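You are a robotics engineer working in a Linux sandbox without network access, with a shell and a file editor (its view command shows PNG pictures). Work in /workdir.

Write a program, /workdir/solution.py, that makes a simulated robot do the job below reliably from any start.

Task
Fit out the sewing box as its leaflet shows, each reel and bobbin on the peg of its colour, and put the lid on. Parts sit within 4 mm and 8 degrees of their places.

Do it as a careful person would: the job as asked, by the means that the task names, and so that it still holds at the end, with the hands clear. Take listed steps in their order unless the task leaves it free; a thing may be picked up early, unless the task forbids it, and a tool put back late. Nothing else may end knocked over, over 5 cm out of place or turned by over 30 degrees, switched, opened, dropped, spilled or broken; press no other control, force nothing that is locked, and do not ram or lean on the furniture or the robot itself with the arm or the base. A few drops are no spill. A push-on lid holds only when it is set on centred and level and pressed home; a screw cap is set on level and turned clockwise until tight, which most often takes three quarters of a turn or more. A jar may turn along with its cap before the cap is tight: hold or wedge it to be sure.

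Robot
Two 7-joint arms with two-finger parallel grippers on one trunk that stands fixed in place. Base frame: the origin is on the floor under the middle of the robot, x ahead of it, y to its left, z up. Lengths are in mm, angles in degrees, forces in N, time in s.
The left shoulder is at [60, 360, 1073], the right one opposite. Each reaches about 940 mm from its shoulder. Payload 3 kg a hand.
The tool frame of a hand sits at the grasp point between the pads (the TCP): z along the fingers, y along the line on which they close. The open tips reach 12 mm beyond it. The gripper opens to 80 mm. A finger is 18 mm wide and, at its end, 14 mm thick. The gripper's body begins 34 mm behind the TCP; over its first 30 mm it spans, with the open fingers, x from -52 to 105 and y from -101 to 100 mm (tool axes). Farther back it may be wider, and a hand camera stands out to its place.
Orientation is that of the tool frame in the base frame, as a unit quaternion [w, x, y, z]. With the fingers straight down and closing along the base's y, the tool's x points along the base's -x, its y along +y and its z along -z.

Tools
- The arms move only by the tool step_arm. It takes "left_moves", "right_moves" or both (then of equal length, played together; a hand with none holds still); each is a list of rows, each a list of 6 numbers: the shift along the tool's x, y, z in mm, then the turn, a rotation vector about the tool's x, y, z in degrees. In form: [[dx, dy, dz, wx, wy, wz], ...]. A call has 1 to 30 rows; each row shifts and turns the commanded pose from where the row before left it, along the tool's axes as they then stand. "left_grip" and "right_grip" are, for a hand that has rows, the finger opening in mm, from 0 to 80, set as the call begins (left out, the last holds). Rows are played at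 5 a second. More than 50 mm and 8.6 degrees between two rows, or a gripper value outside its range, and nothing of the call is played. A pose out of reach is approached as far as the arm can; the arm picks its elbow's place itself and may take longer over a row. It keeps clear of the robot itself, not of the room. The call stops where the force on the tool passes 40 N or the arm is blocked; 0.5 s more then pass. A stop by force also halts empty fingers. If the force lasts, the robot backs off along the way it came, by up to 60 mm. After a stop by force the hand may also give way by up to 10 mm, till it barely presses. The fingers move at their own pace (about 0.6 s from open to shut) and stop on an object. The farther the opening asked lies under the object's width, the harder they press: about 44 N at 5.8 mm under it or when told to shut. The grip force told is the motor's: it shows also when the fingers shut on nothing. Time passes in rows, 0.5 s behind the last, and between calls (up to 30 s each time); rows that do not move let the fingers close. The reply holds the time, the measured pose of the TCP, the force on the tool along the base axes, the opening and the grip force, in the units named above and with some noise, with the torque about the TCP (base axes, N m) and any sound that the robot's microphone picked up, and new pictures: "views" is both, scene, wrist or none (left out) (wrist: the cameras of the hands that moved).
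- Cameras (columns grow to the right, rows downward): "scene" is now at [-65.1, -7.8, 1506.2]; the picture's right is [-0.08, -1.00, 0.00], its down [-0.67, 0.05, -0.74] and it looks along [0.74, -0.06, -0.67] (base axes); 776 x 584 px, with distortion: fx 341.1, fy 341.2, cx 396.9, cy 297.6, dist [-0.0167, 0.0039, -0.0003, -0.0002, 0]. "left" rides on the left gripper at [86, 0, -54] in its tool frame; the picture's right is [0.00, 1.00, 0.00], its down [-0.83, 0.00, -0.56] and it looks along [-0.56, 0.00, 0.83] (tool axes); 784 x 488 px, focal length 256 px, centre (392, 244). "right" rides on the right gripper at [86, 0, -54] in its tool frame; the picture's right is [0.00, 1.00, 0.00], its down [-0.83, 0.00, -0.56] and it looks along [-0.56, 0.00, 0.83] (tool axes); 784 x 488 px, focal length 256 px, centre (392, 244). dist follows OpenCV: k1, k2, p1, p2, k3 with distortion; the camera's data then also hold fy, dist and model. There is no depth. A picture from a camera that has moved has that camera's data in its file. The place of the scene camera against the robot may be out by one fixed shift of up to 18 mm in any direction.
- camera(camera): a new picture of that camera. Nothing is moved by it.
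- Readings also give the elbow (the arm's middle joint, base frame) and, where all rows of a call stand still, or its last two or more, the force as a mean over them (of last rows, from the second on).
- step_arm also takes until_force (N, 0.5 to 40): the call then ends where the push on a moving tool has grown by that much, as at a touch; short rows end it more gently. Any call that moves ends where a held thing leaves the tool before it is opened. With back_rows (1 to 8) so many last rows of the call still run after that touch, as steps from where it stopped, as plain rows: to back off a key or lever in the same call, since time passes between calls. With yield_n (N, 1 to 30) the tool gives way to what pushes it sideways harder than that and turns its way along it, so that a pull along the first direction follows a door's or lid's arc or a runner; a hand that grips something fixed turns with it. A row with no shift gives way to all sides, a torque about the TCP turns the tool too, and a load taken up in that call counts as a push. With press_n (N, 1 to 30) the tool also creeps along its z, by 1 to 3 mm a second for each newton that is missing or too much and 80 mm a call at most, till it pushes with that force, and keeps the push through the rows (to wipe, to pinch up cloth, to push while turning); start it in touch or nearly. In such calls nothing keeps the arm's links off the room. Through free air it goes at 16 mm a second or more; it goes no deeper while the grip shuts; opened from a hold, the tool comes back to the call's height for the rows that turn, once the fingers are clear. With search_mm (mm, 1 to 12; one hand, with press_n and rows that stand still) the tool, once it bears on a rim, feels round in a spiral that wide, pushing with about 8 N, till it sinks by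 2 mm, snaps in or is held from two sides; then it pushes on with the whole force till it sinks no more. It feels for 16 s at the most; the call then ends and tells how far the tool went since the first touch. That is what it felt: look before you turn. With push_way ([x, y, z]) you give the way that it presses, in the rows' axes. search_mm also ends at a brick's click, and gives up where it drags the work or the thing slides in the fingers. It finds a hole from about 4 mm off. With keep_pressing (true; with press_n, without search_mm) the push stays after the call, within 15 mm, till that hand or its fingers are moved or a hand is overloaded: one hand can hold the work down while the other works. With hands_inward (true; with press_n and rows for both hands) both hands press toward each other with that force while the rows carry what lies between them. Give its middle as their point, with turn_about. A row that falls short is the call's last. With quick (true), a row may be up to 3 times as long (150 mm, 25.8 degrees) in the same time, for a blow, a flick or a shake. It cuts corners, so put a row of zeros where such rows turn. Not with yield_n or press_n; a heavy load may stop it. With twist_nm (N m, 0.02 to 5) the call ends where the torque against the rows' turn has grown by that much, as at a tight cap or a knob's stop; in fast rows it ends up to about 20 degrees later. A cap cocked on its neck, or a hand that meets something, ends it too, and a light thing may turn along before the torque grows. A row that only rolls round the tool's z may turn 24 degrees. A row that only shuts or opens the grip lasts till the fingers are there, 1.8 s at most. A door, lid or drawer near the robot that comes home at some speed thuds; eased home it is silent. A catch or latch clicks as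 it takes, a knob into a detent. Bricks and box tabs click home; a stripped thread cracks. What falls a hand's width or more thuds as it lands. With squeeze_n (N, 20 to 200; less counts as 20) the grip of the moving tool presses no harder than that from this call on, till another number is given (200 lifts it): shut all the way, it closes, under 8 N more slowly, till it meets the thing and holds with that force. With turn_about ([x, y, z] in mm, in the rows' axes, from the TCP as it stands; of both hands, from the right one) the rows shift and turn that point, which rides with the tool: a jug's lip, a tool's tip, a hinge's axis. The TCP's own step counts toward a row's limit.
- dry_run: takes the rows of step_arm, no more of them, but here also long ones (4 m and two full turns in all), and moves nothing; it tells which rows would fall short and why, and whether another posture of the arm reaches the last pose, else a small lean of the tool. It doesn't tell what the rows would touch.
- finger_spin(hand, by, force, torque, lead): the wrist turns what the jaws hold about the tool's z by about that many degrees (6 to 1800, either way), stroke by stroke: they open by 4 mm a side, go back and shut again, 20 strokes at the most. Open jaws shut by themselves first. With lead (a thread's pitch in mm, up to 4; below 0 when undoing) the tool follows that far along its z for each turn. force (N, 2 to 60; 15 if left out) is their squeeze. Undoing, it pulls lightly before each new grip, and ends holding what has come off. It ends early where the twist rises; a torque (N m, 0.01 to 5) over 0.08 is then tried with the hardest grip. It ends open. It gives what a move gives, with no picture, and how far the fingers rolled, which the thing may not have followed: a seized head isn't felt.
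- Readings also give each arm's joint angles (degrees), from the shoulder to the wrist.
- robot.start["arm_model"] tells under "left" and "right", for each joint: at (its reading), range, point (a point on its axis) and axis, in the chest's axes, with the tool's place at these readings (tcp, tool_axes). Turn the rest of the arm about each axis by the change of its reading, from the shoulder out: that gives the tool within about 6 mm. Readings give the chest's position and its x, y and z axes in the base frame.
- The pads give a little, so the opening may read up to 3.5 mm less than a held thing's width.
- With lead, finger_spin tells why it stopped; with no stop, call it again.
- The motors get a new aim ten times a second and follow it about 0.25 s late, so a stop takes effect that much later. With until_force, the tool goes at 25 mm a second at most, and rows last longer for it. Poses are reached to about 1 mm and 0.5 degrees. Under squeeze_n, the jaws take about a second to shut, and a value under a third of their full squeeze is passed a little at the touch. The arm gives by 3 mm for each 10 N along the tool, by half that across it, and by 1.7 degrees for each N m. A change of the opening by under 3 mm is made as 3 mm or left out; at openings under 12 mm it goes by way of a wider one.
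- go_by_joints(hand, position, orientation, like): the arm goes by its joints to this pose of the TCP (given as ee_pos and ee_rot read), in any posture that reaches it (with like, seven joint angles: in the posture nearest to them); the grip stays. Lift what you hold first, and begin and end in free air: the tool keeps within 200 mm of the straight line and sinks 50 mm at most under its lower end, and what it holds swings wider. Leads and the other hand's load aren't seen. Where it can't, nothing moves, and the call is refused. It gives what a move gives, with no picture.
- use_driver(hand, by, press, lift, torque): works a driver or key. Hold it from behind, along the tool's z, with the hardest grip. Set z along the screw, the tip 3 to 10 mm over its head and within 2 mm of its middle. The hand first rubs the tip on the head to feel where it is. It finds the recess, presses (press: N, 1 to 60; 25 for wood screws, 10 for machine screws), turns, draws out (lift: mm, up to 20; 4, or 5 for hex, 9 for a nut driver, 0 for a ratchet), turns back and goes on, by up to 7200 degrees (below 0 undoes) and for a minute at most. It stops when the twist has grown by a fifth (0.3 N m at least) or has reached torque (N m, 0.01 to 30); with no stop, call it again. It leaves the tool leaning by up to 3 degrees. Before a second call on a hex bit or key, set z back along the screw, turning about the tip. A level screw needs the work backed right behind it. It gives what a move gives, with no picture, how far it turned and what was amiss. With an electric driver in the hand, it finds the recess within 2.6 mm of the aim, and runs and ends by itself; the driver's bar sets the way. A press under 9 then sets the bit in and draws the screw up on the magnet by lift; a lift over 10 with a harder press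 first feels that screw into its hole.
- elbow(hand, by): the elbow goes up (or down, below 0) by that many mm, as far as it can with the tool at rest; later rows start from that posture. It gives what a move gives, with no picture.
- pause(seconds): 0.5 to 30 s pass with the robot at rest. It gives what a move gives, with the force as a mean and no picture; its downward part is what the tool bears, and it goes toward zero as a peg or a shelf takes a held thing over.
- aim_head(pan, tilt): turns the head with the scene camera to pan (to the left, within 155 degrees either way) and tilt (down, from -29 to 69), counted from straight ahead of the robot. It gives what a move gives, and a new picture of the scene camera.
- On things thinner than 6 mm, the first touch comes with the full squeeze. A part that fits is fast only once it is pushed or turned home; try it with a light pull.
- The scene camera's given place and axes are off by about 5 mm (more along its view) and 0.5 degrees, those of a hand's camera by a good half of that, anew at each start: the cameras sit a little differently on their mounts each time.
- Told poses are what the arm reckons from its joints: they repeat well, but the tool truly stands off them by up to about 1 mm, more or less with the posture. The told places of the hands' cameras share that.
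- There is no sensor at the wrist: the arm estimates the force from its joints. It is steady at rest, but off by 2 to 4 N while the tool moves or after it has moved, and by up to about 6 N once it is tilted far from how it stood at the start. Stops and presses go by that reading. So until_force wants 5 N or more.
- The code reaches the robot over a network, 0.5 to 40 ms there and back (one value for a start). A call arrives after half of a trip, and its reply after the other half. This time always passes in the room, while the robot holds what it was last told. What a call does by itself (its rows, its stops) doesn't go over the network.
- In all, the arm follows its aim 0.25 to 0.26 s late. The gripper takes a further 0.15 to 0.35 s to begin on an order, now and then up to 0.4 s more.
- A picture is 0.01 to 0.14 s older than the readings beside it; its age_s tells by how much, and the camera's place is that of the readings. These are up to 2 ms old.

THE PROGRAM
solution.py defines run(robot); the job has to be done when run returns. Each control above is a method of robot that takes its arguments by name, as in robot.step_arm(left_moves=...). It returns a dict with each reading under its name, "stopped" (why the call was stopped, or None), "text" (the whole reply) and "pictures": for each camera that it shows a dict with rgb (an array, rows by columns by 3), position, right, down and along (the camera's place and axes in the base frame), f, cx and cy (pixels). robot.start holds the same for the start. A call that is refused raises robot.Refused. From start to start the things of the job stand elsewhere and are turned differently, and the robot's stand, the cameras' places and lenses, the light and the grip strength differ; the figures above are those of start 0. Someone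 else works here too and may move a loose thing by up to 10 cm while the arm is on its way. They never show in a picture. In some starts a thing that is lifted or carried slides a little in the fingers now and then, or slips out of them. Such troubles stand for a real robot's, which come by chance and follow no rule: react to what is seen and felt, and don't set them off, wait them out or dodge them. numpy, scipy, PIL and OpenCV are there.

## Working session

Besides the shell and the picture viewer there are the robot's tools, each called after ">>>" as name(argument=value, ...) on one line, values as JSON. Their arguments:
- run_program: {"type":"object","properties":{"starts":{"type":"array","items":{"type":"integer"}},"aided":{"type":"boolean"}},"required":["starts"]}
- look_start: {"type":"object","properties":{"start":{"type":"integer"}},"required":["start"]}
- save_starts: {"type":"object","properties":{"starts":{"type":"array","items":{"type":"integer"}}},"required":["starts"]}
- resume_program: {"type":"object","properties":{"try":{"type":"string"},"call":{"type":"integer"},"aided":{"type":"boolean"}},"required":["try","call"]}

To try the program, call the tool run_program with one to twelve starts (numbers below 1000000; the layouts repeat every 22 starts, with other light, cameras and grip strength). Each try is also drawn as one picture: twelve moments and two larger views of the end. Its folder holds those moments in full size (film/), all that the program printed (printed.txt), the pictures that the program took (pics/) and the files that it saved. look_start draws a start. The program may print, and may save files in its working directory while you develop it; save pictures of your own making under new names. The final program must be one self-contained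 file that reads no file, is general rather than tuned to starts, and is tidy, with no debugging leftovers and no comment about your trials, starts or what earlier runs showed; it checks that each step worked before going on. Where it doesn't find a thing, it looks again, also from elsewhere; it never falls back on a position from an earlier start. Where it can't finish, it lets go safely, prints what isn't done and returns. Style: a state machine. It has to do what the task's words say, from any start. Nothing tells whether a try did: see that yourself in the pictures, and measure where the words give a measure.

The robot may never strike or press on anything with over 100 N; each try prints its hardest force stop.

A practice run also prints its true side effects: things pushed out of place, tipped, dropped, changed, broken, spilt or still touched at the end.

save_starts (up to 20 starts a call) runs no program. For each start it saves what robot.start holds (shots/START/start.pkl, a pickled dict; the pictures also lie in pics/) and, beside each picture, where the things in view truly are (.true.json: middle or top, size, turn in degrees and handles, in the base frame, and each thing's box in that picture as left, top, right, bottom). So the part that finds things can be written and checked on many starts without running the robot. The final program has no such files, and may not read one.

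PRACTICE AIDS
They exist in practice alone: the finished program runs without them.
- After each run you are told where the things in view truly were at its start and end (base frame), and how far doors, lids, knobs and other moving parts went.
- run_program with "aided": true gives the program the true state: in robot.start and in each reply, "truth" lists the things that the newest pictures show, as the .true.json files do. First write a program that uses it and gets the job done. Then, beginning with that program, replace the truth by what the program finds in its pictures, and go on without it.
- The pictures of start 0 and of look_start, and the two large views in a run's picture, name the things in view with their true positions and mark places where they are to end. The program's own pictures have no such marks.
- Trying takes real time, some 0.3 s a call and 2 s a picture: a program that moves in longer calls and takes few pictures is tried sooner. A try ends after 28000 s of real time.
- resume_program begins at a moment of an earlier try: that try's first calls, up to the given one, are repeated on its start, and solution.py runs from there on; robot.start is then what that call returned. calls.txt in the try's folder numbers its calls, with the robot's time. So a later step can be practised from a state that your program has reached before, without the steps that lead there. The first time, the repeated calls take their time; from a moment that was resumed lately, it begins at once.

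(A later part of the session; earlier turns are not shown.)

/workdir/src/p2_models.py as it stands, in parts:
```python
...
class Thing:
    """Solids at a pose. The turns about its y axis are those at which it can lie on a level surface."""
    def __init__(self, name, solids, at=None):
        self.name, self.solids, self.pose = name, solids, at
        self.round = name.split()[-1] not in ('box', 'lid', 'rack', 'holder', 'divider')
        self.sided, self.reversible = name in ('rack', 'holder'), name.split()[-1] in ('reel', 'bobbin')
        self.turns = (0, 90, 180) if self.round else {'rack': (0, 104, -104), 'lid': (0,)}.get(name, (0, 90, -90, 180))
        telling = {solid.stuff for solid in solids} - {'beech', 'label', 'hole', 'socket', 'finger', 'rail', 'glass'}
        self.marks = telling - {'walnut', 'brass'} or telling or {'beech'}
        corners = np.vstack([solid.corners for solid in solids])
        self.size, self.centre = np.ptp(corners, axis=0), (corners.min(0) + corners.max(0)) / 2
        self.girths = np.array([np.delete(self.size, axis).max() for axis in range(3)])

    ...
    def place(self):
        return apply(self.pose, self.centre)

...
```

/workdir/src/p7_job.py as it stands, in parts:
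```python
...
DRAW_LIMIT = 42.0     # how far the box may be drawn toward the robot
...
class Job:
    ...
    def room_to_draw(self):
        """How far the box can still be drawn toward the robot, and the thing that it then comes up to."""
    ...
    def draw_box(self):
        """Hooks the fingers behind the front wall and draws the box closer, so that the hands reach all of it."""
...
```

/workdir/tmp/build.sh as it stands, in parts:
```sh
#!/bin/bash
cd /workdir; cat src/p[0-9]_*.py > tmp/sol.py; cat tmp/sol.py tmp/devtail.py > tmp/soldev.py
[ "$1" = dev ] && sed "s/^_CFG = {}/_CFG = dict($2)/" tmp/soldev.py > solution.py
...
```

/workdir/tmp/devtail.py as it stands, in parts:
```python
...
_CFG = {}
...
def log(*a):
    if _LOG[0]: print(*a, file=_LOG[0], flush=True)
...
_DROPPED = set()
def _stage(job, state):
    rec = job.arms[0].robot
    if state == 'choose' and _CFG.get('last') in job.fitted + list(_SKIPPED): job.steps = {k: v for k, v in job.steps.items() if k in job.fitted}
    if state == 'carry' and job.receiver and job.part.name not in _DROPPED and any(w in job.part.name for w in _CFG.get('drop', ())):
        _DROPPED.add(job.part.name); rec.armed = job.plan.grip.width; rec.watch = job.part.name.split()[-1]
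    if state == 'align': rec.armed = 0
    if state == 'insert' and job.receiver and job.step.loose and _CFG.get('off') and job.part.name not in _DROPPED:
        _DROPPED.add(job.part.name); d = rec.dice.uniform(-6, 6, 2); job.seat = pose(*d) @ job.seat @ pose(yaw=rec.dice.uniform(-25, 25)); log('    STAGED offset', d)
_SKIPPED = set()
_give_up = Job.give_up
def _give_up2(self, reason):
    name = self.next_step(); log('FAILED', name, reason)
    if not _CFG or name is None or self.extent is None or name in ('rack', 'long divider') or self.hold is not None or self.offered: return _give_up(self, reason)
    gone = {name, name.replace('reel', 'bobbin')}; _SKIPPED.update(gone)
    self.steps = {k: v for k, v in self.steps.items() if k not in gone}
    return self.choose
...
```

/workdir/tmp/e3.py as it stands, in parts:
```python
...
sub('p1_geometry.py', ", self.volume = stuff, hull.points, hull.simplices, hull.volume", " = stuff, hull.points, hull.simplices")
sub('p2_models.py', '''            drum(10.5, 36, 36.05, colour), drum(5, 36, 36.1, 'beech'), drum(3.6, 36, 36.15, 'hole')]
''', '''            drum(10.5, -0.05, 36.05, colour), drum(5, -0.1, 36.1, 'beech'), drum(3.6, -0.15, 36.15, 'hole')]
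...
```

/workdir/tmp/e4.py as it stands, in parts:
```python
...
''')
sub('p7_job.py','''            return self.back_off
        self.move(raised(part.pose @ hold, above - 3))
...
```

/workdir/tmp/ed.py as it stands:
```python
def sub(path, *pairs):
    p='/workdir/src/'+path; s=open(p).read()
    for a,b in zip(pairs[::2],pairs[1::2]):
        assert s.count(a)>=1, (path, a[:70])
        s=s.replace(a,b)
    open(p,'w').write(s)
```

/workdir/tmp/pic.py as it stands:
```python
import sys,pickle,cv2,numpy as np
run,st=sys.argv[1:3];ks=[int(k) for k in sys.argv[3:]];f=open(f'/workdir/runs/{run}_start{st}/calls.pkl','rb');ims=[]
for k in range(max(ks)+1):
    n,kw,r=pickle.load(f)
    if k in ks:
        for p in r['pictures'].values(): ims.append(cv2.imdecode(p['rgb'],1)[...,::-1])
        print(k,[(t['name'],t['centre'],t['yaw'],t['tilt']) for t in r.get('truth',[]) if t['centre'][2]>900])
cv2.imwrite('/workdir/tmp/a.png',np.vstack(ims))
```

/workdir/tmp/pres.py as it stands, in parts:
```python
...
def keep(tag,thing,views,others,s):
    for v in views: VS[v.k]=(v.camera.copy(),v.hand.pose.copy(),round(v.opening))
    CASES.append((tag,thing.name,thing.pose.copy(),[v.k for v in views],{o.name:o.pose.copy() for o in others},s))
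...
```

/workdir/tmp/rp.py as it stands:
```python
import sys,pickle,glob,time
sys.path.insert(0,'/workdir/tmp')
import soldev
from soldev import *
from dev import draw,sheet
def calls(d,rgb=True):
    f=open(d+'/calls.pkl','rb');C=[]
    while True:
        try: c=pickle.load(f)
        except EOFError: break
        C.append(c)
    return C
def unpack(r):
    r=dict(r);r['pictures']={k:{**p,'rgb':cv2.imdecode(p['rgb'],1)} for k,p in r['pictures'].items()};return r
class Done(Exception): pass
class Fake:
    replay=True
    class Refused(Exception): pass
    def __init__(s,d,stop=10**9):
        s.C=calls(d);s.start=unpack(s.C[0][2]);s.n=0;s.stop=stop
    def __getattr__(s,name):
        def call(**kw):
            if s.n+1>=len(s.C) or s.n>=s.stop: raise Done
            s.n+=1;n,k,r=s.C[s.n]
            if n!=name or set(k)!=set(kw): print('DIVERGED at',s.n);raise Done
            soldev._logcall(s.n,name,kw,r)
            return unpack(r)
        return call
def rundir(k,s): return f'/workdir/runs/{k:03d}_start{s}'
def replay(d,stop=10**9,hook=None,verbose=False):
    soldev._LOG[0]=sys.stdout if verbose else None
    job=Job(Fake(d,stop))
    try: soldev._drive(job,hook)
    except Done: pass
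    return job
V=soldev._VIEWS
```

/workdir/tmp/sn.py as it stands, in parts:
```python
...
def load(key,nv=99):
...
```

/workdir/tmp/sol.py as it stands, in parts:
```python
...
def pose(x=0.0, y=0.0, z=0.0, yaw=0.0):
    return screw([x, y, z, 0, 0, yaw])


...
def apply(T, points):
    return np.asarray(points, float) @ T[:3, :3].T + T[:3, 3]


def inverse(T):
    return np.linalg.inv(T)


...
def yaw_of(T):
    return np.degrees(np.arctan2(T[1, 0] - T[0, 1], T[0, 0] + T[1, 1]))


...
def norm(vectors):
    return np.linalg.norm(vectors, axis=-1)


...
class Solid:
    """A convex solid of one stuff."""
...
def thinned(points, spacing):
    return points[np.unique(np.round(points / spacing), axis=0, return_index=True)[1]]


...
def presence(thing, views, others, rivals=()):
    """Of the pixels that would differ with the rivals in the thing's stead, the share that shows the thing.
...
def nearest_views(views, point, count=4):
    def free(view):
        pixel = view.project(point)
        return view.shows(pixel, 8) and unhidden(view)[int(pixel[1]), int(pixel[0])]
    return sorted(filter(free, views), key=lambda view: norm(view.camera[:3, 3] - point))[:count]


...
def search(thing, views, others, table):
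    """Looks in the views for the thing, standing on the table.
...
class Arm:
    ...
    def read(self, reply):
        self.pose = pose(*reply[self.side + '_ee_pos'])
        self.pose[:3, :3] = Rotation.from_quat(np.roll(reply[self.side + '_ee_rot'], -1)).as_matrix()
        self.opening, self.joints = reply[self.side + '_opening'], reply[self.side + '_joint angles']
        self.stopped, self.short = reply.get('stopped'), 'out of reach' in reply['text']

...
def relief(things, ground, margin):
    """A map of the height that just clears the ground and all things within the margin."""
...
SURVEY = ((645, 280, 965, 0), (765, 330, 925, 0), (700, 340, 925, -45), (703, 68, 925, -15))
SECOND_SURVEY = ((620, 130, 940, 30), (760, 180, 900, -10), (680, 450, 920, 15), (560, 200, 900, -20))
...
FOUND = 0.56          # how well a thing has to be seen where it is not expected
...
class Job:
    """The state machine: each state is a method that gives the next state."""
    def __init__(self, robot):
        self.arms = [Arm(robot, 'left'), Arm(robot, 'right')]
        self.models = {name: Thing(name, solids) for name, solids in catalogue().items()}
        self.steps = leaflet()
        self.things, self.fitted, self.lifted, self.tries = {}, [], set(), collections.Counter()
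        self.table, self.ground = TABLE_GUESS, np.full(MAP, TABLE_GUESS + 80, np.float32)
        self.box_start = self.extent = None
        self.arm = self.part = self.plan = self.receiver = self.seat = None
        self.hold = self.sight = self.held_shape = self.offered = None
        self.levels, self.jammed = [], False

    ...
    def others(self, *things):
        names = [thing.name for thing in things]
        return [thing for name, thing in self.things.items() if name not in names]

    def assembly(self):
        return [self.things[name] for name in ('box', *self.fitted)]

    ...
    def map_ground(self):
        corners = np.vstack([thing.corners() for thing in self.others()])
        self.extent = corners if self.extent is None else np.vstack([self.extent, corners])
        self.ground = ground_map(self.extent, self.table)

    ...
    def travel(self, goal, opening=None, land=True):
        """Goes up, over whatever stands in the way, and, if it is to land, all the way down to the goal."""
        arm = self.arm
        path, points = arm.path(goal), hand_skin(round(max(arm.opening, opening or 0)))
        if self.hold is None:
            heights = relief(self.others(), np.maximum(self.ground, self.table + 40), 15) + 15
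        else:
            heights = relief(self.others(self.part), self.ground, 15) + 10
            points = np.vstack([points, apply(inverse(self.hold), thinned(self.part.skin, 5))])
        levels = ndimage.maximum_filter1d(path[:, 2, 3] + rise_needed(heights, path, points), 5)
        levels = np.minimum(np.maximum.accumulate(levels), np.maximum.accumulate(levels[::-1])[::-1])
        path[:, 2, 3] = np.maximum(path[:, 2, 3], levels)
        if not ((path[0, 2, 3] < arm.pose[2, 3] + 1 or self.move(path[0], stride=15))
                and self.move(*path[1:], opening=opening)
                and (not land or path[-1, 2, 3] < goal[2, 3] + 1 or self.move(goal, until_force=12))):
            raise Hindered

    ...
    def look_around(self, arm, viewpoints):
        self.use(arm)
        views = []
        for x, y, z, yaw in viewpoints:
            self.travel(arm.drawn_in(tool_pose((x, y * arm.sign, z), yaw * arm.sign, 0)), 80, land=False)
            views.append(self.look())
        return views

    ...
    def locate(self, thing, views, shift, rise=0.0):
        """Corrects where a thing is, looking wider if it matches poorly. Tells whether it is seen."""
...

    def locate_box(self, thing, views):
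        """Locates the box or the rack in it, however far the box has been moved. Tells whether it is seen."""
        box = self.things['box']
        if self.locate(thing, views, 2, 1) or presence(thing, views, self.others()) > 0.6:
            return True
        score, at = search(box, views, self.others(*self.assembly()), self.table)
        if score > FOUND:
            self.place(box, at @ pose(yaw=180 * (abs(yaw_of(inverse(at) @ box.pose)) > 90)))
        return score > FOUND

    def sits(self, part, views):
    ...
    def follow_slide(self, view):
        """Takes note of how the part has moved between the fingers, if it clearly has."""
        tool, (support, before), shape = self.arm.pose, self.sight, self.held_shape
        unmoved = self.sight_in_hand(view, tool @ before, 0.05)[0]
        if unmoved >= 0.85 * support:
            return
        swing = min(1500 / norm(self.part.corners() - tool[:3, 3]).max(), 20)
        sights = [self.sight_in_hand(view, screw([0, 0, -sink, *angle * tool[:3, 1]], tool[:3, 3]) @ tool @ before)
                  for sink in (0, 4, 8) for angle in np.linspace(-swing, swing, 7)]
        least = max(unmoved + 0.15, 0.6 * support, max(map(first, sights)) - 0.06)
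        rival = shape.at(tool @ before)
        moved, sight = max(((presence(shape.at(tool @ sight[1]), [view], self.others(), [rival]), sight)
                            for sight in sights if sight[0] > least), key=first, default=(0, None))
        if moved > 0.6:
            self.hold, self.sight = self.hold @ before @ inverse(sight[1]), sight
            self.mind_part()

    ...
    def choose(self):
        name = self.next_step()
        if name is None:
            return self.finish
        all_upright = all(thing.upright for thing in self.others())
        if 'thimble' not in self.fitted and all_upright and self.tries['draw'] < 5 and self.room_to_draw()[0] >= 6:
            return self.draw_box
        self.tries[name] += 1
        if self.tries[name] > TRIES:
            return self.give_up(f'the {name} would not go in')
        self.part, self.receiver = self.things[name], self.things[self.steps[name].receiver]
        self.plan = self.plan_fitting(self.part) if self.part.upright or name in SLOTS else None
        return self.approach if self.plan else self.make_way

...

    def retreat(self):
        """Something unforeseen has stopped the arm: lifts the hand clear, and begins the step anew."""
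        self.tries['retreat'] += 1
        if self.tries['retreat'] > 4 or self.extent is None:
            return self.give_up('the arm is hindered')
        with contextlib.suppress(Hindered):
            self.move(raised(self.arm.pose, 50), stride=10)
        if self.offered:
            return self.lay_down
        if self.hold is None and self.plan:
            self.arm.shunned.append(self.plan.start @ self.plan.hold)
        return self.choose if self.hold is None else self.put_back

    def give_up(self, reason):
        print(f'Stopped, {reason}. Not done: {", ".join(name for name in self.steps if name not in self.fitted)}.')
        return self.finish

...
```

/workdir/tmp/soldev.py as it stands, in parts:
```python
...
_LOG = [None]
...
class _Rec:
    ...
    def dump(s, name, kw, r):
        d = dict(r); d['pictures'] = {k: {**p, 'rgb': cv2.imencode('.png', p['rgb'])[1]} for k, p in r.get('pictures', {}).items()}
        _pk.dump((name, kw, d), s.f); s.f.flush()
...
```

View /workdir/runs/026_start67/film.png

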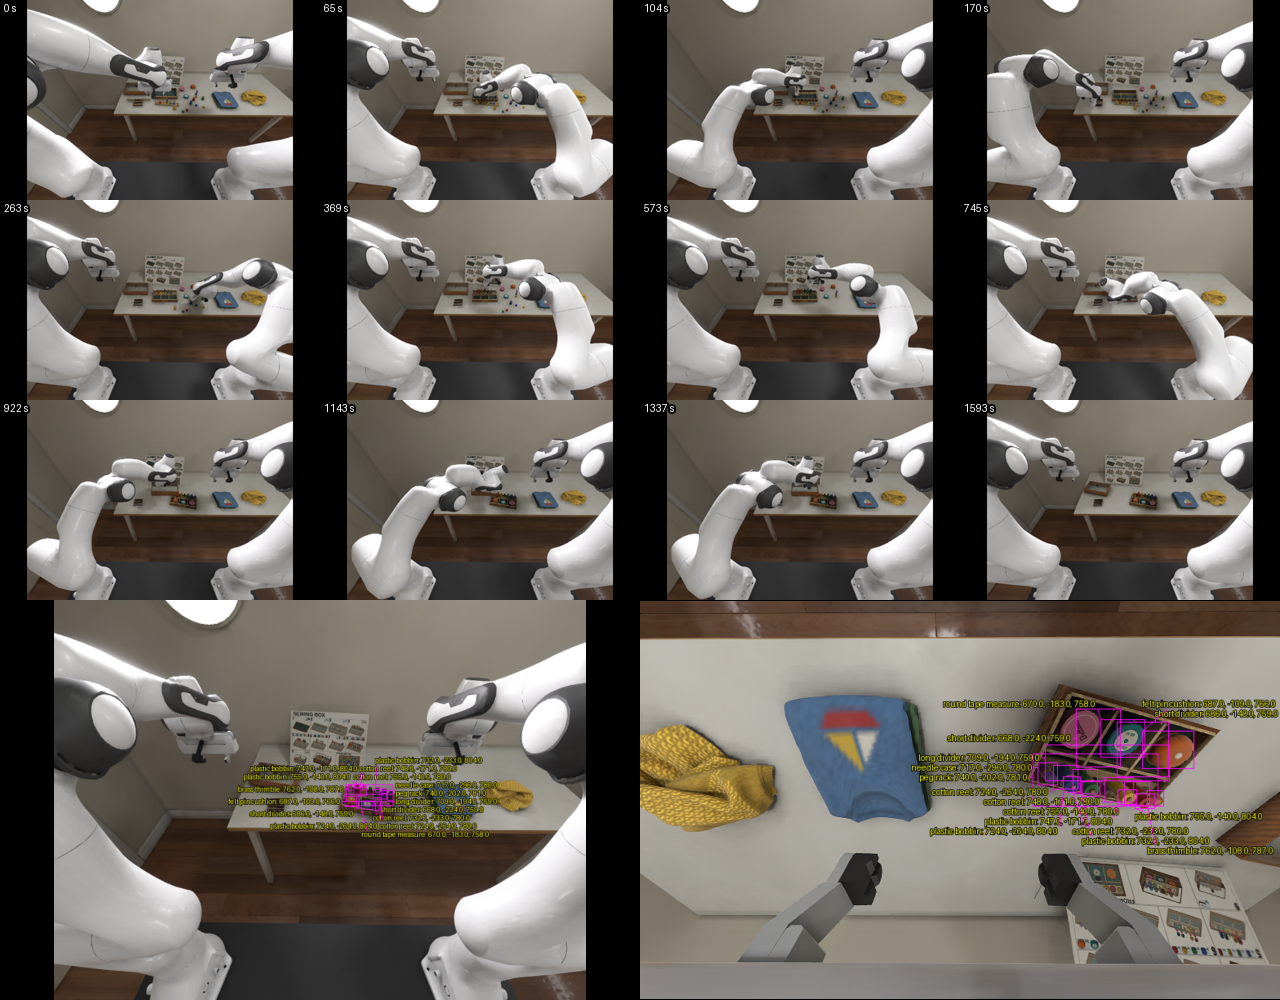

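```bash
cd /workdir/tmp && sed -n 822,880p ../runs/026_start67/log.txt | cut -c1-190; python - <<'E'
from rp import *
C=calls(rundir(26,67))
for k in range(450,471):
    n,kw,r=C[k]
    print(k,[(t['name'][:6],t['centre'],t['yaw'],t['tilt']) for t in r.get('truth',[]) if 'rack' in t['name'] or 'lid' in t['name']],r['text'][:100].replace('\n','|') if r['stopped'] or 'heard' in r['text'] else '')
E
```

```text
STATE approach lid
    plan left cost 0.8 fall 0.0 pick [-49.92  10.  ] 695 place [-49.47  10.  ] 674 hold [ 0.  0. 71.] open 33 lean 0>0>0 roll 0.00 0.00 to box
  #445 r 21 {'right_grip': 80.0} t838 [650.1, -429.5, 1020.5] F [1.8, -0.5, -1.5] o 80.1  
  #446 r 0 {'hand': 'right', 'position': [650.0, -430.0, 1020.0], 'orientation': [0.0, 0.0, 1.0, 0.0], 'like': [0.0, 15.0, 0.0, 120.0, 0.0, 55.0, 0.0]} t839 [649.9, -430.3, 1019.9] F [1.5, -
  #447 l 16 {'left_grip': 33.0} t843 [861.5, 284.8, 891.9] F [-1.4, 0.3, -2.2] o 32.8  
  #448 l 1 {'views': 'wrist'} t844 [861.4, 284.6, 892.4] F [-0.7, 0.0, -2.1] o 32.8  
    fit lid [448] sup 0.76 at [861.95 285.78 740.85] d [ 0.74 -0.02  0.  ] [ 0.    0.   -0.33]
  #449 l 4 {'until_force': 10} t847 [862.3, 285.7, 835.1] F [-0.8, -3.2, -0.3] o 32.8  
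  #450 l 1 {'views': 'wrist'} t848 [862.3, 285.7, 835.2] F [-0.7, -3.2, -0.3] o 32.8  
    fit lid [448, 450] sup 0.74 at [861.88 285.59 740.8 ] d [-0.07 -0.19 -0.05] [0.   0.   0.18]
  #451 l 2  t849 [862.1, 285.0, 831.4] F [-0.2, -2.4, -0.6] o 32.8  
STATE descend lid
  #452 l 8 {'until_force': 8} t851 [861.9, 285.0, 811.9] F [-0.6, -2.9, 0.2] o 32.8  
STATE grasp lid
  #453 l 6 {'squeeze_n': 200, 'left_grip': 0.0} t853 [861.9, 285.0, 812.0] F [-1.3, -3.3, 0.4] o 22.7  
  #454 l 1 {'views': 'wrist'} t854 [861.9, 285.0, 812.0] F [-1.3, -3.3, 0.5] o 22.7  
    fit lid [454] sup 0.50 at [861.33 285.45 740.8 ] d [-0.27  0.09  0.  ] [0.   0.   0.01]
    fit lid [454] sup 0.60 at [861.26 285.9  740.33] d [-0.07  0.46 -0.48] [ 0.29 -0.06 -0.07]
STATE carry lid
  #455 l 5  t855 [862.4, 285.2, 828.6] F [-1.5, -1.4, 0.4] o 21.0  
  #456 l 3  t856 [862.0, 285.0, 855.0] F [1.4, -1.1, -2.1] o 21.0  
  #457 l 19  t861 [763.7, -6.5, 896.0] F [2.6, 2.4, -1.4] o 21.0  
  #458 l 2 {'until_force': 12} t862 [763.3, -7.8, 887.3] F [0.2, 1.8, -1.2] o 20.7  
STATE align lid
  #459 l 2 {'until_force': 10} t863 [763.3, -7.8, 887.3] F [0.1, 1.9, -1.1] o 20.7  
  #460 l 1 {'views': 'wrist'} t864 [763.3, -7.8, 887.3] F [0.1, 1.8, -1.1] o 20.7  
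    SLIDE [ 0.48 -2.59 -5.7  -2.16 -0.93 -0.92] 0.60 > 0.36
    fit box [460] sup 0.12 at [765.    -6.67 740.54] d [1.89 0.7  0.06] [ 0.    0.   -0.65]
    fit box [460] sup 0.12 at [764.83  -6.17 740.66] d [1.72 1.2  0.18] [ 0.    0.   -1.06]
    presence box 0.24
    search box () (array([763.1,  -7.4, 740.6]), 1, 0) 0.00 0s
STATE put_back lid
STATE carry lid
  #461 l 5  t867 [762.6, -8.5, 901.2] F [-1.2, -1.0, -5.4] o 20.7  
  #462 l 18  t871 [862.4, 284.4, 866.2] F [-0.1, -1.0, -2.4] o 20.7  
STATE align lid
  #463 l 2 {'until_force': 10} t872 [862.4, 284.2, 866.0] F [-0.1, -1.0, -2.4] o 20.7  
  #464 l 1 {'views': 'wrist'} t873 [862.4, 284.2, 866.1] F [-0.2, -1.0, -2.3] o 20.7  
    SLIDE [-0.62 -3.61 -7.62 -2.59 -0.2   0.15] 0.36 > 0.45
  #465 l 4 {'until_force': 10} t876 [863.8, 284.1, 841.4] F [-1.5, -0.4, -3.3] o 20.7  
  #466 l 1 {'views': 'wrist'} t877 [863.7, 284.1, 841.2] F [-1.4, -0.3, -3.4] o 20.7  
STATE insert lid
  #467 l 2 {'until_force': 10} t878 [863.8, 284.1, 836.1] F [-1.4, -0.6, -3.4] o 20.7  
  #468 l 10 {'until_force': 8} t880 [864.5, 284.3, 829.1] F [-1.9, -0.4, 1.6] o 20.7  
  #469 l 2 {'until_force': 8} t881 [864.4, 284.3, 829.2] F [-0.2, -0.5, 4.2] o 20.7  
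  #470 l 7  t883 [864.2, 285.0, 834.8] F [-0.3, -2.7, -2.4] o 0.0 STOP stopped in row 5 (left hand): the held thing left the tool;  
STATE back_off lid
  #471 l 8  t885 [863.9, 284.9, 894.4] F [0.4, -2.3, -1.1] o 0.0  
STATE search_again lid
  #472 l 9 {'left_grip': 80.0} t887 [729.9, 356.0, 900.4] F [-1.5, -1.2, -0.3] o 79.8  
  #473 l 1 {'views': 'wrist'} t888 [729.9, 356.1, 900.0] F [-1.4, -1.5, -0.5] o 79.8  
  #474 l 8 {'left_grip': 80.0} t890 [789.9, 285.5, 899.6] F [-2.2, 0.2, 0.4] o 79.8  
  #475 l 1 {'views': 'wrist'} t891 [789.9, 285.6, 899.8] F [-2.2, 0.2, 0.4] o 79.8  
  #476 l 8 {'left_grip': 80.0} t893 [729.8, 215.6, 900.4] F [1.0, -0.7, -2.1] o 79.8  
  #477 l 1 {'views': 'wrist'} t894 [729.9, 215.8, 900.2] F [1.0, -0.7, -2.1] o 79.8  
    fit lid [477, 473] sup 0.03 at [763.09  -7.37 770.65] d [-0.03 -0.01  0.02] [-0.   -0.01  0.01]
    fit lid [477, 473] sup 0.16 at [767.75  -5.53 774.47] d [4.63 1.84 3.84] [ 2.75 -0.15 -1.2 ]
    search lid () (array([862.9, 293.7, 740.5]), -1, 0) 0.93 2s
STATE choose lid
450 [('peg ra', [808.0, -7.0, 781.0], -90.0, 0)] 
451 [('peg ra', [808.0, -7.0, 781.0], -90.0, 0)] 
452 [('peg ra', [808.0, -7.0, 781.0], -90.0, 0)] 
453 [('peg ra', [808.0, -7.0, 781.0], -90.0, 0)] 
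454 [('peg ra', [808.0, -7.0, 781.0], -90.0, 0)] 
455 [('peg ra', [808.0, -7.0, 781.0], -90.0, 0)] 
456 [('peg ra', [808.0, -7.0, 781.0], -90.0, 0)] 
457 [('peg ra', [739.0, -191.0, 781.0], -101.0, 1)] 
458 [('peg ra', [739.0, -197.0, 781.0], -103.0, 0)] 
459 [('peg ra', [739.0, -197.0, 781.0], -103.0, 0)] 
460 [('peg ra', [739.0, -197.0, 781.0], -103.0, 0)] 
461 [('peg ra', [739.0, -197.0, 781.0], -103.0, 0)] 
462 [('peg ra', [739.0, -197.0, 781.0], -103.0, 0)] 
463 [('peg ra', [739.0, -197.0, 781.0], -103.0, 0)] 
464 [('peg ra', [739.0, -197.0, 781.0], -103.0, 0)] 
465 [('peg ra', [739.0, -197.0, 781.0], -103.0, 0)] 
466 [('peg ra', [739.0, -197.0, 781.0], -103.0, 0)] 
467 [('peg ra', [739.0, -197.0, 781.0], -103.0, 0)] 
468 [('peg ra', [739.0, -197.0, 781.0], -103.0, 0)] 
469 [('peg ra', [739.0, -197.0, 781.0], -103.0, 0)] 
470 [('peg ra', [739.0, -197.0, 781.0], -103.0, 0)] t: 882.6|left_ee_pos: [864.2, 285.0, 834.8]|left_ee_rot: [0.054, 0.422, 0.905, -0.005]|left_contact_
```

```bash
cd /workdir/tmp && python pic.py 026 67 454 460 464 >/dev/null; python -c "
import cv2;a=cv2.imread('a.png');import numpy as np
cv2.imwrite('a.png',cv2.resize(np.hstack(np.split(a,3)),None,fx=.66,fy=.66,interpolation=cv2.INTER_AREA))"; grep -n "STATE.*long divider" ../runs/026_start66/log.txt | sed -n '5p;$p'; awk '/STATE carry long/{f=1} /STATE accept long/{f=0} f' ../runs/026_start66/log.txt | cut -c1-170 | grep -v "views"
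```

```text
76:STATE align long divider
142:STATE choose long divider
STATE carry long divider
  #38 r 5  t82 [705.8, 141.6, 782.0] F [-1.7, -0.5, -1.2] o 4.3  
  #39 r 4  t83 [705.9, 141.3, 813.1] F [-0.4, -3.0, -0.6] o 4.3  
  #40 r 15  t87 [804.6, -70.4, 840.8] F [0.2, -2.3, -1.7] o 4.3  
STATE align long divider
  #41 r 2 {'until_force': 10} t88 [804.6, -70.3, 840.6] F [0.2, -2.2, -1.8] o 4.3  
    fit box [42] sup 0.81 at [790.85 -10.9  741.27] d [ 0.2  -0.75  0.73] [ 0.    0.   -0.02]
  #43 r 5 {'until_force': 10} t90 [804.3, -71.1, 809.0] F [-1.6, -1.8, 0.4] o 4.3  
    fit box [42, 44] sup 0.77 at [790.94 -10.99 741.13] d [ 0.09 -0.09  0.53] [ 0.    0.   -0.04]
STATE insert long divider
  #45 r 2 {'until_force': 10} t92 [805.1, -71.5, 804.0] F [-2.8, -1.8, -0.8] o 4.3  
  #46 r 11 {'until_force': 8} t94 [805.0, -71.5, 799.2] F [-1.5, -0.9, 1.4] o 4.3 STOP stopped in row 8 (right hand): the force on the tool changed 
  #47 r 5  t96 [805.0, -71.1, 808.6] F [-0.4, -2.5, -0.8] o 4.3  
STATE align long divider
  #48 r 5 {'until_force': 10} t98 [804.0, -70.9, 840.8] F [-1.6, -1.2, 0.4] o 4.3  
    fit box [49] sup 0.82 at [790.66 -10.88 741.35] d [-0.27  0.11  0.49] [0.   0.   0.05]
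  #50 r 5 {'until_force': 10} t101 [804.4, -71.0, 809.7] F [-1.0, -1.3, -0.3] o 4.3  
    fit box [49, 51] sup 0.73 at [790.76 -10.93 741.14] d [ 0.09 -0.05  0.01] [ 0.    0.   -0.03]
STATE insert long divider
  #52 r 2 {'until_force': 10} t103 [804.8, -70.1, 804.6] F [-0.6, -1.6, 0.5] o 4.3  
  #53 r 12 {'until_force': 8} t106 [804.2, -69.6, 791.6] F [-1.1, -2.1, 0.9] o 4.3  
  #54 r 8 {'until_force': 8} t107 [804.5, -69.8, 789.4] F [-1.8, -1.8, -1.8] o 4.3 STOP stopped in row 4 (right hand): the force on the tool changed 
  #55 r 8  t109 [804.9, -69.5, 808.5] F [-1.4, -1.7, -1.4] o 4.3  
STATE align long divider
  #56 r 5 {'until_force': 10} t111 [804.5, -70.8, 840.8] F [-2.7, -2.6, -0.5] o 4.3  
    fit box [57] sup 0.82 at [791.06 -11.18 741.25] d [ 0.3  -0.25  0.11] [0.   0.   0.07]
  #58 r 5 {'until_force': 10} t114 [804.8, -71.0, 809.3] F [-1.1, -2.5, -0.9] o 4.3  
    fit box [57, 59] sup 0.76 at [791.24 -11.24 741.09] d [ 0.18 -0.06 -0.05] [ 0.    0.   -0.06]
STATE insert long divider
  #60 r 2 {'until_force': 10} t116 [804.6, -72.5, 804.1] F [-1.2, -3.2, -0.3] o 4.3  
  #61 r 12 {'until_force': 8} t118 [805.7, -71.8, 795.5] F [0.9, -1.1, -0.4] o 4.3 STOP stopped in row 12 (right hand): the force on the tool change 
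  #62 r 6  t120 [805.8, -72.3, 808.7] F [-2.8, -1.4, 0.4] o 4.3  
STATE align long divider
  #63 r 5 {'until_force': 10} t122 [804.7, -71.8, 841.0] F [-1.2, -1.4, -1.6] o 4.3  
    SLIDE [-0.   -1.91 -4.   -4.03 -0.26  0.05] 0.73 > 0.84
    fit box [64] sup 0.81 at [791.32 -11.27 741.39] d [ 0.08 -0.03  0.25] [0.   0.   0.07]
  #65 r 5 {'until_force': 10} t126 [805.4, -71.5, 809.2] F [-1.3, -2.2, 1.4] o 4.3  
    fit box [64, 66] sup 0.77 at [791.29 -11.35 741.03] d [-0.03 -0.08 -0.11] [ 0.    0.   -0.02]
STATE insert long divider
  #67 r 2 {'until_force': 10} t128 [804.6, -71.5, 803.9] F [0.2, 0.0, -0.1] o 4.3  
  #68 r 12 {'until_force': 8} t131 [804.2, -71.4, 790.2] F [-1.9, 0.1, 0.8] o 4.3  
  #69 r 8 {'until_force': 8} t133 [804.1, -71.5, 773.5] F [0.2, -1.1, 1.1] o 4.3  
STATE release long divider
  #70 r 6 {'right_grip': 15.0} t135 [804.1, -71.5, 773.5] F [-0.1, -1.4, 1.5] o 15.1  
  #71 r 7  t136 [804.5, -71.2, 803.1] F [-0.4, -2.3, 0.7] o 15.1  
  #72 r 3 {'right_grip': 80.0} t138 [804.2, -71.3, 847.5] F [-1.2, -1.3, 0.4] o 79.9  
STATE check long divider
    fit box [73] sup 0.82 at [791.15 -12.46 741.37] d [-0.14 -1.11  0.23] [ 0.    0.   -0.11]
    fit long divider [73] sup 1.00 at [804.33 -12.53 750.6 ] d [-0.41 -0.02  1.23] [-0.14 -0.48  0.04]
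```

View /workdir/tmp/a.png

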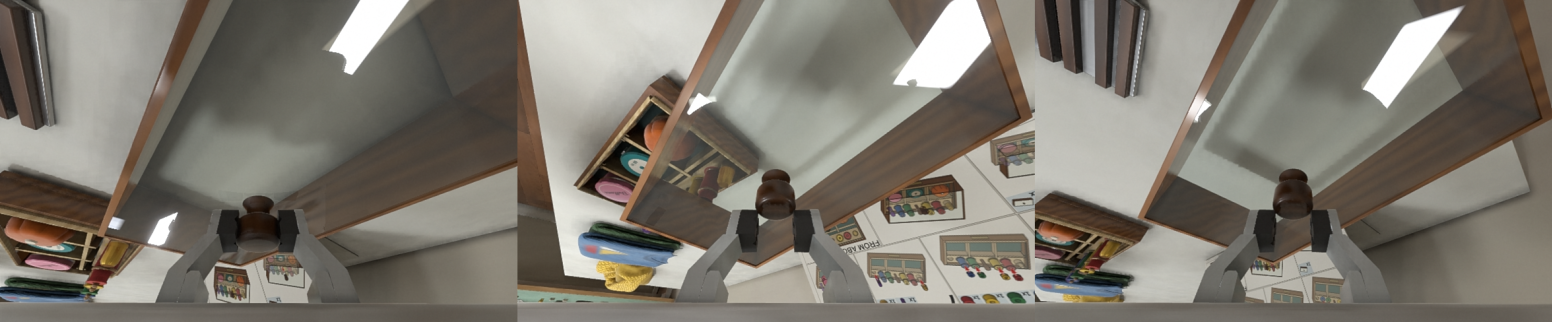

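```bash
cd /workdir/tmp && export OMP_NUM_THREADS=1 OPENBLAS_NUM_THREADS=1; python - <<'E'
from ed import sub
sub('p2_models.py',"name in ('rack', 'holder'), name.split()[-1] in ('reel', 'bobbin')","name in ('rack', 'holder', 'filled box'), name.endswith(('reel', 'bobbin'))")
sub('p7_job.py',
'''        """Goes up, over whatever stands in the way, and, if it is to land, all the way down to the goal."""
''','''        """Goes up, over whatever stands in the way, and, if it is to land, all the way down to the goal.

        A held part is carried high enough to pass even if it sags and tips between the fingers.
        """
''',
'''            heights = relief(self.others(self.part), self.ground, 15) + 10
            points = np.vstack([points, apply(inverse(self.hold), thinned(self.part.skin, 5))])
''','''            load = apply(inverse(self.hold), thinned(self.part.skin, 5))
            heights = relief(self.others(self.part), self.ground, 15) + 10 + 0.25 * float(norm(load).max())
            points = np.vstack([points, load])
''',
'''    def locate_box(self, thing, views):
        """Locates the box or the rack in it, however far the box has been moved. Tells whether it is seen."""
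        box = self.things['box']
        if self.locate(thing, views, 2, 1) or presence(thing, views, self.others()) > 0.6:
            return True
        score, at = search(box, views, self.others(*self.assembly()), self.table)
        if score > FOUND:
            self.place(box, at @ pose(yaw=180 * (abs(yaw_of(inverse(at) @ box.pose)) > 90)))
        return score > FOUND
''','''    def find_box(self, views):
        """Searches the views for the box with all that is in it. Tells whether it is found."""
        box = self.things['box']
        solids = [Solid(apply(inverse(box.pose) @ thing.pose, solid.corners), solid.stuff)
                  for thing in self.assembly() for solid in thing.solids]
        score, at = search(Thing('filled box', solids, box.pose), views, self.others(*self.assembly()), self.table)
        if score > FOUND:
            self.place(box, at @ pose(yaw=180 * (abs(yaw_of(inverse(at) @ box.pose)) > 90)))
        return score > FOUND

    def locate_box(self, thing, views):
        """Locates the box or the rack in it, however far the box has been moved. Tells whether it is seen."""
        self.box_seen = (self.locate(thing, views, 2, 1) or presence(thing, views, self.others()) > 0.6
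                         or self.find_box(views))
        return self.box_seen
''',
"for sink in (0, 4, 8) for","for sink in range(0, 17, 4) for",
"self.levels, self.jammed = [], False","self.levels, self.jammed, self.box_seen = [], False, True",
'''            return self.finish
        all_upright''','''            return self.finish
        if not self.box_seen:
            return self.search_box
        all_upright''',
'''    def retreat(self):
''','''    def search_box(self):
        """The box was not where it was thought to be: looks all over the table."""
        for viewpoints in (SURVEY, SECOND_SURVEY):
            views = [view for arm in self.arms for view in self.look_around(arm, viewpoints)]
            box = self.things['box']
            if self.locate_box(box, nearest_views(views, box.place)) or self.find_box(views):
                self.box_seen = True
                self.map_ground()
                return self.choose
        return self.give_up('not found: box')

    def retreat(self):
''')
E
./build.sh; awk 'length>120' sol.py; cat > n4.py <<'E'
from rp import *
S={}
def hook(job,state):
    if state in('choose','check','accept','align'): S[(job.arms[0].robot.n,state)]=({n:t.at(t.pose.copy()) for n,t in job.things.items()},list(job.fitted),job.table)
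job=replay(rundir(int(sys.argv[1]),int(sys.argv[2])),stop=int(sys.argv[3]),hook=hook)
for v in V.values(): v.memo={}
pickle.dump((S,{k:v for k,v in V.items() if k>int(sys.argv[4])}),open(f'n4_{sys.argv[2]}.pkl','wb'))
print(list(S)[-12:],sorted(V)[-14:])
E
mkdir -p old; cp ../solution.py old/soldev.py; sed "s#sys.path.insert(0,'/workdir/tmp')#sys.path.insert(0,'/workdir/tmp');sys.path.insert(0,'/workdir/tmp/old')#" rp.py > old/rp.py; cp n4.py old/; cd old; (time python n4.py 26 67 500 430 & python n4.py 26 66 540 400; wait)
```

```text
[(420, 'check'), (421, 'accept'), (421, 'choose'), (433, 'align'), (443, 'check'), (444, 'accept'), (444, 'choose'), (458, 'align'), (462, 'align'), (477, 'choose'), (489, 'align'), (493, 'align')] [450, 454, 460, 464, 466, 473, 475, 477, 480, 482, 486, 491, 495, 497]
[(474, 'align'), (484, 'check'), (485, 'accept'), (485, 'choose'), (497, 'align'), (507, 'check'), (508, 'accept'), (508, 'choose'), (522, 'align'), (534, 'check'), (535, 'accept'), (535, 'choose')] [478, 485, 488, 490, 494, 499, 501, 508, 512, 514, 518, 524, 526, 535]
real	1m27.425s
user	1m8.843s
sys	0m1.519s
```

```bash
cd /workdir/tmp && export OMP_NUM_THREADS=1 OPENBLAS_NUM_THREADS=1; cat > n5.py <<'E'
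from rp import *
soldev._LOG[0]=None
class R:
    start=pickle.load(open('/workdir/shots/0/start.pkl','rb'))
def mk(s):
    job=Job(R());job.things={n:t.at(t.pose.copy()) for n,t in s[0].items()};job.fitted=list(s[1]);job.table=s[2];return job
_s=soldev.search
def s2(*a):
    r=_s(*a);print('   score %.2f'%r[0],end=' ');return r
soldev.search=s2
S,V=pickle.load(open('old/n4_67.pkl','rb'))
for ks in ([460],[473,475,477],[473,475,477,480,482],[491],[495]):
    job=mk(S[(458,'align')]);t0=time.time();r=job.find_box([V[k] for k in ks]);b=job.things['box'];print(ks,r,b.pose[:3,3],round(yaw_of(b.pose),1),round(time.time()-t0))
S,V=pickle.load(open('old/n4_66.pkl','rb'))
print(sorted(V),[k for k in S if k[0]>400])
key=[k for k in S if k[1]=='choose' and k[0]>425][0];print(key,S[key][1][-2:])
for ks in ([k for k in sorted(V) if key[0]-7<k<=key[0]],[485],[499],[508],[524]):
    key2=key if len(ks)>1 else max(k for k in S if k[0]<=ks[0])
    job=mk(S[key2]);b=job.things['box'];p=b.pose.copy();job.place(b,pose(-50,80,0)@b.pose@pose(yaw=20));t0=time.time();r=job.find_box([V[k] for k in ks]);print(ks,r,b.pose[:3,3]-p[:3,3],round(yaw_of(b.pose),1),round(time.time()-t0))
E
python n5.py
```

```text
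   score 0.00 [460] False [763.11  -7.37 740.63] 0.5 47
   score 0.33 [473, 475, 477] False [763.11  -7.37 740.63] 0.5 48
   score 0.33 [473, 475, 477, 480, 482] False [763.11  -7.37 740.63] 0.5 49
   score 0.00 [491] False [763.11  -7.37 740.63] 0.5 46
   score 0.00 [495] False [763.11  -7.37 740.63] 0.5 44
[401, 406, 408, 412, 417, 419, 426, 428, 430, 432, 434, 436, 438, 440, 442, 447, 449, 457, 459, 461, 465, 467, 471, 476, 478, 485, 488, 490, 494, 499, 501, 508, 512, 514, 518, 524, 526, 535] [(401, 'accept'), (401, 'choose'), (415, 'align'), (425, 'check'), (442, 'choose'), (455, 'check'), (461, 'accept'), (461, 'choose'), (474, 'align'), (484, 'check'), (485, 'accept'), (485, 'choose'), (497, 'align'), (507, 'check'), (508, 'accept'), (508, 'choose'), (522, 'align'), (534, 'check'), (535, 'accept'), (535, 'choose')]
(442, 'choose') ['needle case', 'thimble']
   score 0.80 [436, 438, 440, 442] True [0.32 0.33 0.06] -0.1 39
   score 0.83 [485] True [0.19 0.02 0.03] 0.0 43
   score 0.69 [499] True [ 0.14 -0.51  0.03] 0.0 42
   score 0.80 [508] True [ 0.16  0.42 -1.13] -0.0 45
   score 0.00 [524] False [-50.  80.   0.] 20.0 48
```

```bash
cd /workdir/tmp && export OMP_NUM_THREADS=1 OPENBLAS_NUM_THREADS=1; python - <<'E'
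from ed import sub
sub('p7_job.py',
'''        solids = [Solid(apply(inverse(box.pose) @ thing.pose, solid.corners), solid.stuff)
                  for thing in self.assembly() for solid in thing.solids]
        score, at = search(Thing('filled box', solids, box.pose), views, self.others(*self.assembly()), self.table)
''','''        filled = box.at(box.pose)
        filled.solids = [Solid(apply(inverse(box.pose) @ thing.pose, solid.corners), solid.stuff)
                         for thing in self.assembly() for solid in thing.solids]
        score, at = search(filled, views, self.others(*self.assembly()), self.table)
''')
sub('p2_models.py',"name in ('rack', 'holder', 'filled box'), name","name in ('rack', 'holder'), name")
E
./build.sh; python n5.py; sed -i "s/^soldev.search=s2/soldev.search=s2\nif len(sys.argv)>1:\n    _g=soldev.guesses\n    def g2(t,*a):\n        t.marks=set(sys.argv[1:]);return _g(t,*a)\n    soldev.guesses=g2/" n5.py; python n5.py felt walnut
```

```text
   score 0.00 [460] False [763.11  -7.37 740.63] 0.5 2
   score 0.00 [473, 475, 477] False [763.11  -7.37 740.63] 0.5 1
   score 0.00 [473, 475, 477, 480, 482] False [763.11  -7.37 740.63] 0.5 1
   score 0.00 [491] False [763.11  -7.37 740.63] 0.5 1
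   score 0.00 [495] False [763.11  -7.37 740.63] 0.5 1
[401, 406, 408, 412, 417, 419, 426, 428, 430, 432, 434, 436, 438, 440, 442, 447, 449, 457, 459, 461, 465, 467, 471, 476, 478, 485, 488, 490, 494, 499, 501, 508, 512, 514, 518, 524, 526, 535] [(401, 'accept'), (401, 'choose'), (415, 'align'), (425, 'check'), (442, 'choose'), (455, 'check'), (461, 'accept'), (461, 'choose'), (474, 'align'), (484, 'check'), (485, 'accept'), (485, 'choose'), (497, 'align'), (507, 'check'), (508, 'accept'), (508, 'choose'), (522, 'align'), (534, 'check'), (535, 'accept'), (535, 'choose')]
(442, 'choose') ['needle case', 'thimble']
   score 0.00 [436, 438, 440, 442] False [-50.  80.   0.] 20.0 1
   score 0.40 [485] False [-50.  80.   0.] 20.0 6
   score 0.00 [499] False [-50.  80.   0.] 20.0 1
   score 0.00 [508] False [-50.  80.   0.] 20.0 1
   score 0.00 [524] False [-50.  80.   0.] 20.0 1
   score 0.35 [460] False [763.11  -7.37 740.63] 0.5 6
   score 0.25 [473, 475, 477] False [763.11  -7.37 740.63] 0.5 8
   score 0.25 [473, 475, 477, 480, 482] False [763.11  -7.37 740.63] 0.5 10
   score 0.25 [491] False [763.11  -7.37 740.63] 0.5 5
   score 0.25 [495] False [763.11  -7.37 740.63] 0.5 6
[401, 406, 408, 412, 417, 419, 426, 428, 430, 432, 434, 436, 438, 440, 442, 447, 449, 457, 459, 461, 465, 467, 471, 476, 478, 485, 488, 490, 494, 499, 501, 508, 512, 514, 518, 524, 526, 535] [(401, 'accept'), (401, 'choose'), (415, 'align'), (425, 'check'), (442, 'choose'), (455, 'check'), (461, 'accept'), (461, 'choose'), (474, 'align'), (484, 'check'), (485, 'accept'), (485, 'choose'), (497, 'align'), (507, 'check'), (508, 'accept'), (508, 'choose'), (522, 'align'), (534, 'check'), (535, 'accept'), (535, 'choose')]
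(442, 'choose') ['needle case', 'thimble']
   score 0.80 [436, 438, 440, 442] True [0.32 0.33 0.06] -0.1 7
   score 0.83 [485] True [0.19 0.02 0.03] 0.0 5
   score 0.69 [499] True [ 0.12 -0.51  0.03] 0.0 6
   score 0.80 [508] True [ 0.16  0.42 -1.13] -0.0 5
   score 0.25 [524] False [-50.  80.   0.] 20.0 6
```

```bash
cd /workdir/tmp && export OMP_NUM_THREADS=1 OPENBLAS_NUM_THREADS=1; python - <<'E'
from ed import sub
sub('p7_job.py',
'''        filled = box.at(box.pose)
''','''        filled = box.at(box.pose)
        filled.marks = box.marks | {'walnut'}
''')
s=open('devtail.py').read()
s=s.replace('''    if state == 'align': rec.armed = 0
''','''    if state == 'align': rec.armed = 0
    if state == 'choose' and _CFG.get('shove') in job.fitted and 'shove' not in _DROPPED and job.room_to_draw()[0] < 6:
        global DRAW_LIMIT
        _DROPPED.add('shove'); keep = [(t, t.pose.copy()) for t in job.assembly()]; DRAW_LIMIT = 120; job.draw_box(); DRAW_LIMIT = 42.0
        log('    STAGED shove', job.things['box'].pose[:3, 3] - keep[0][1][:3, 3])
        for t, p in keep: t.pose = p
        if rec.dice.random() < _CFG.get('blind', 0):
            def once(views): del job.find_box; return False
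            job.find_box = once
''')
open('devtail.py','w').write(s)
E
./build.sh dev "shove='rack',blind=0.6,last='yellow reel',seed=1"
```

```text
(no output)
```

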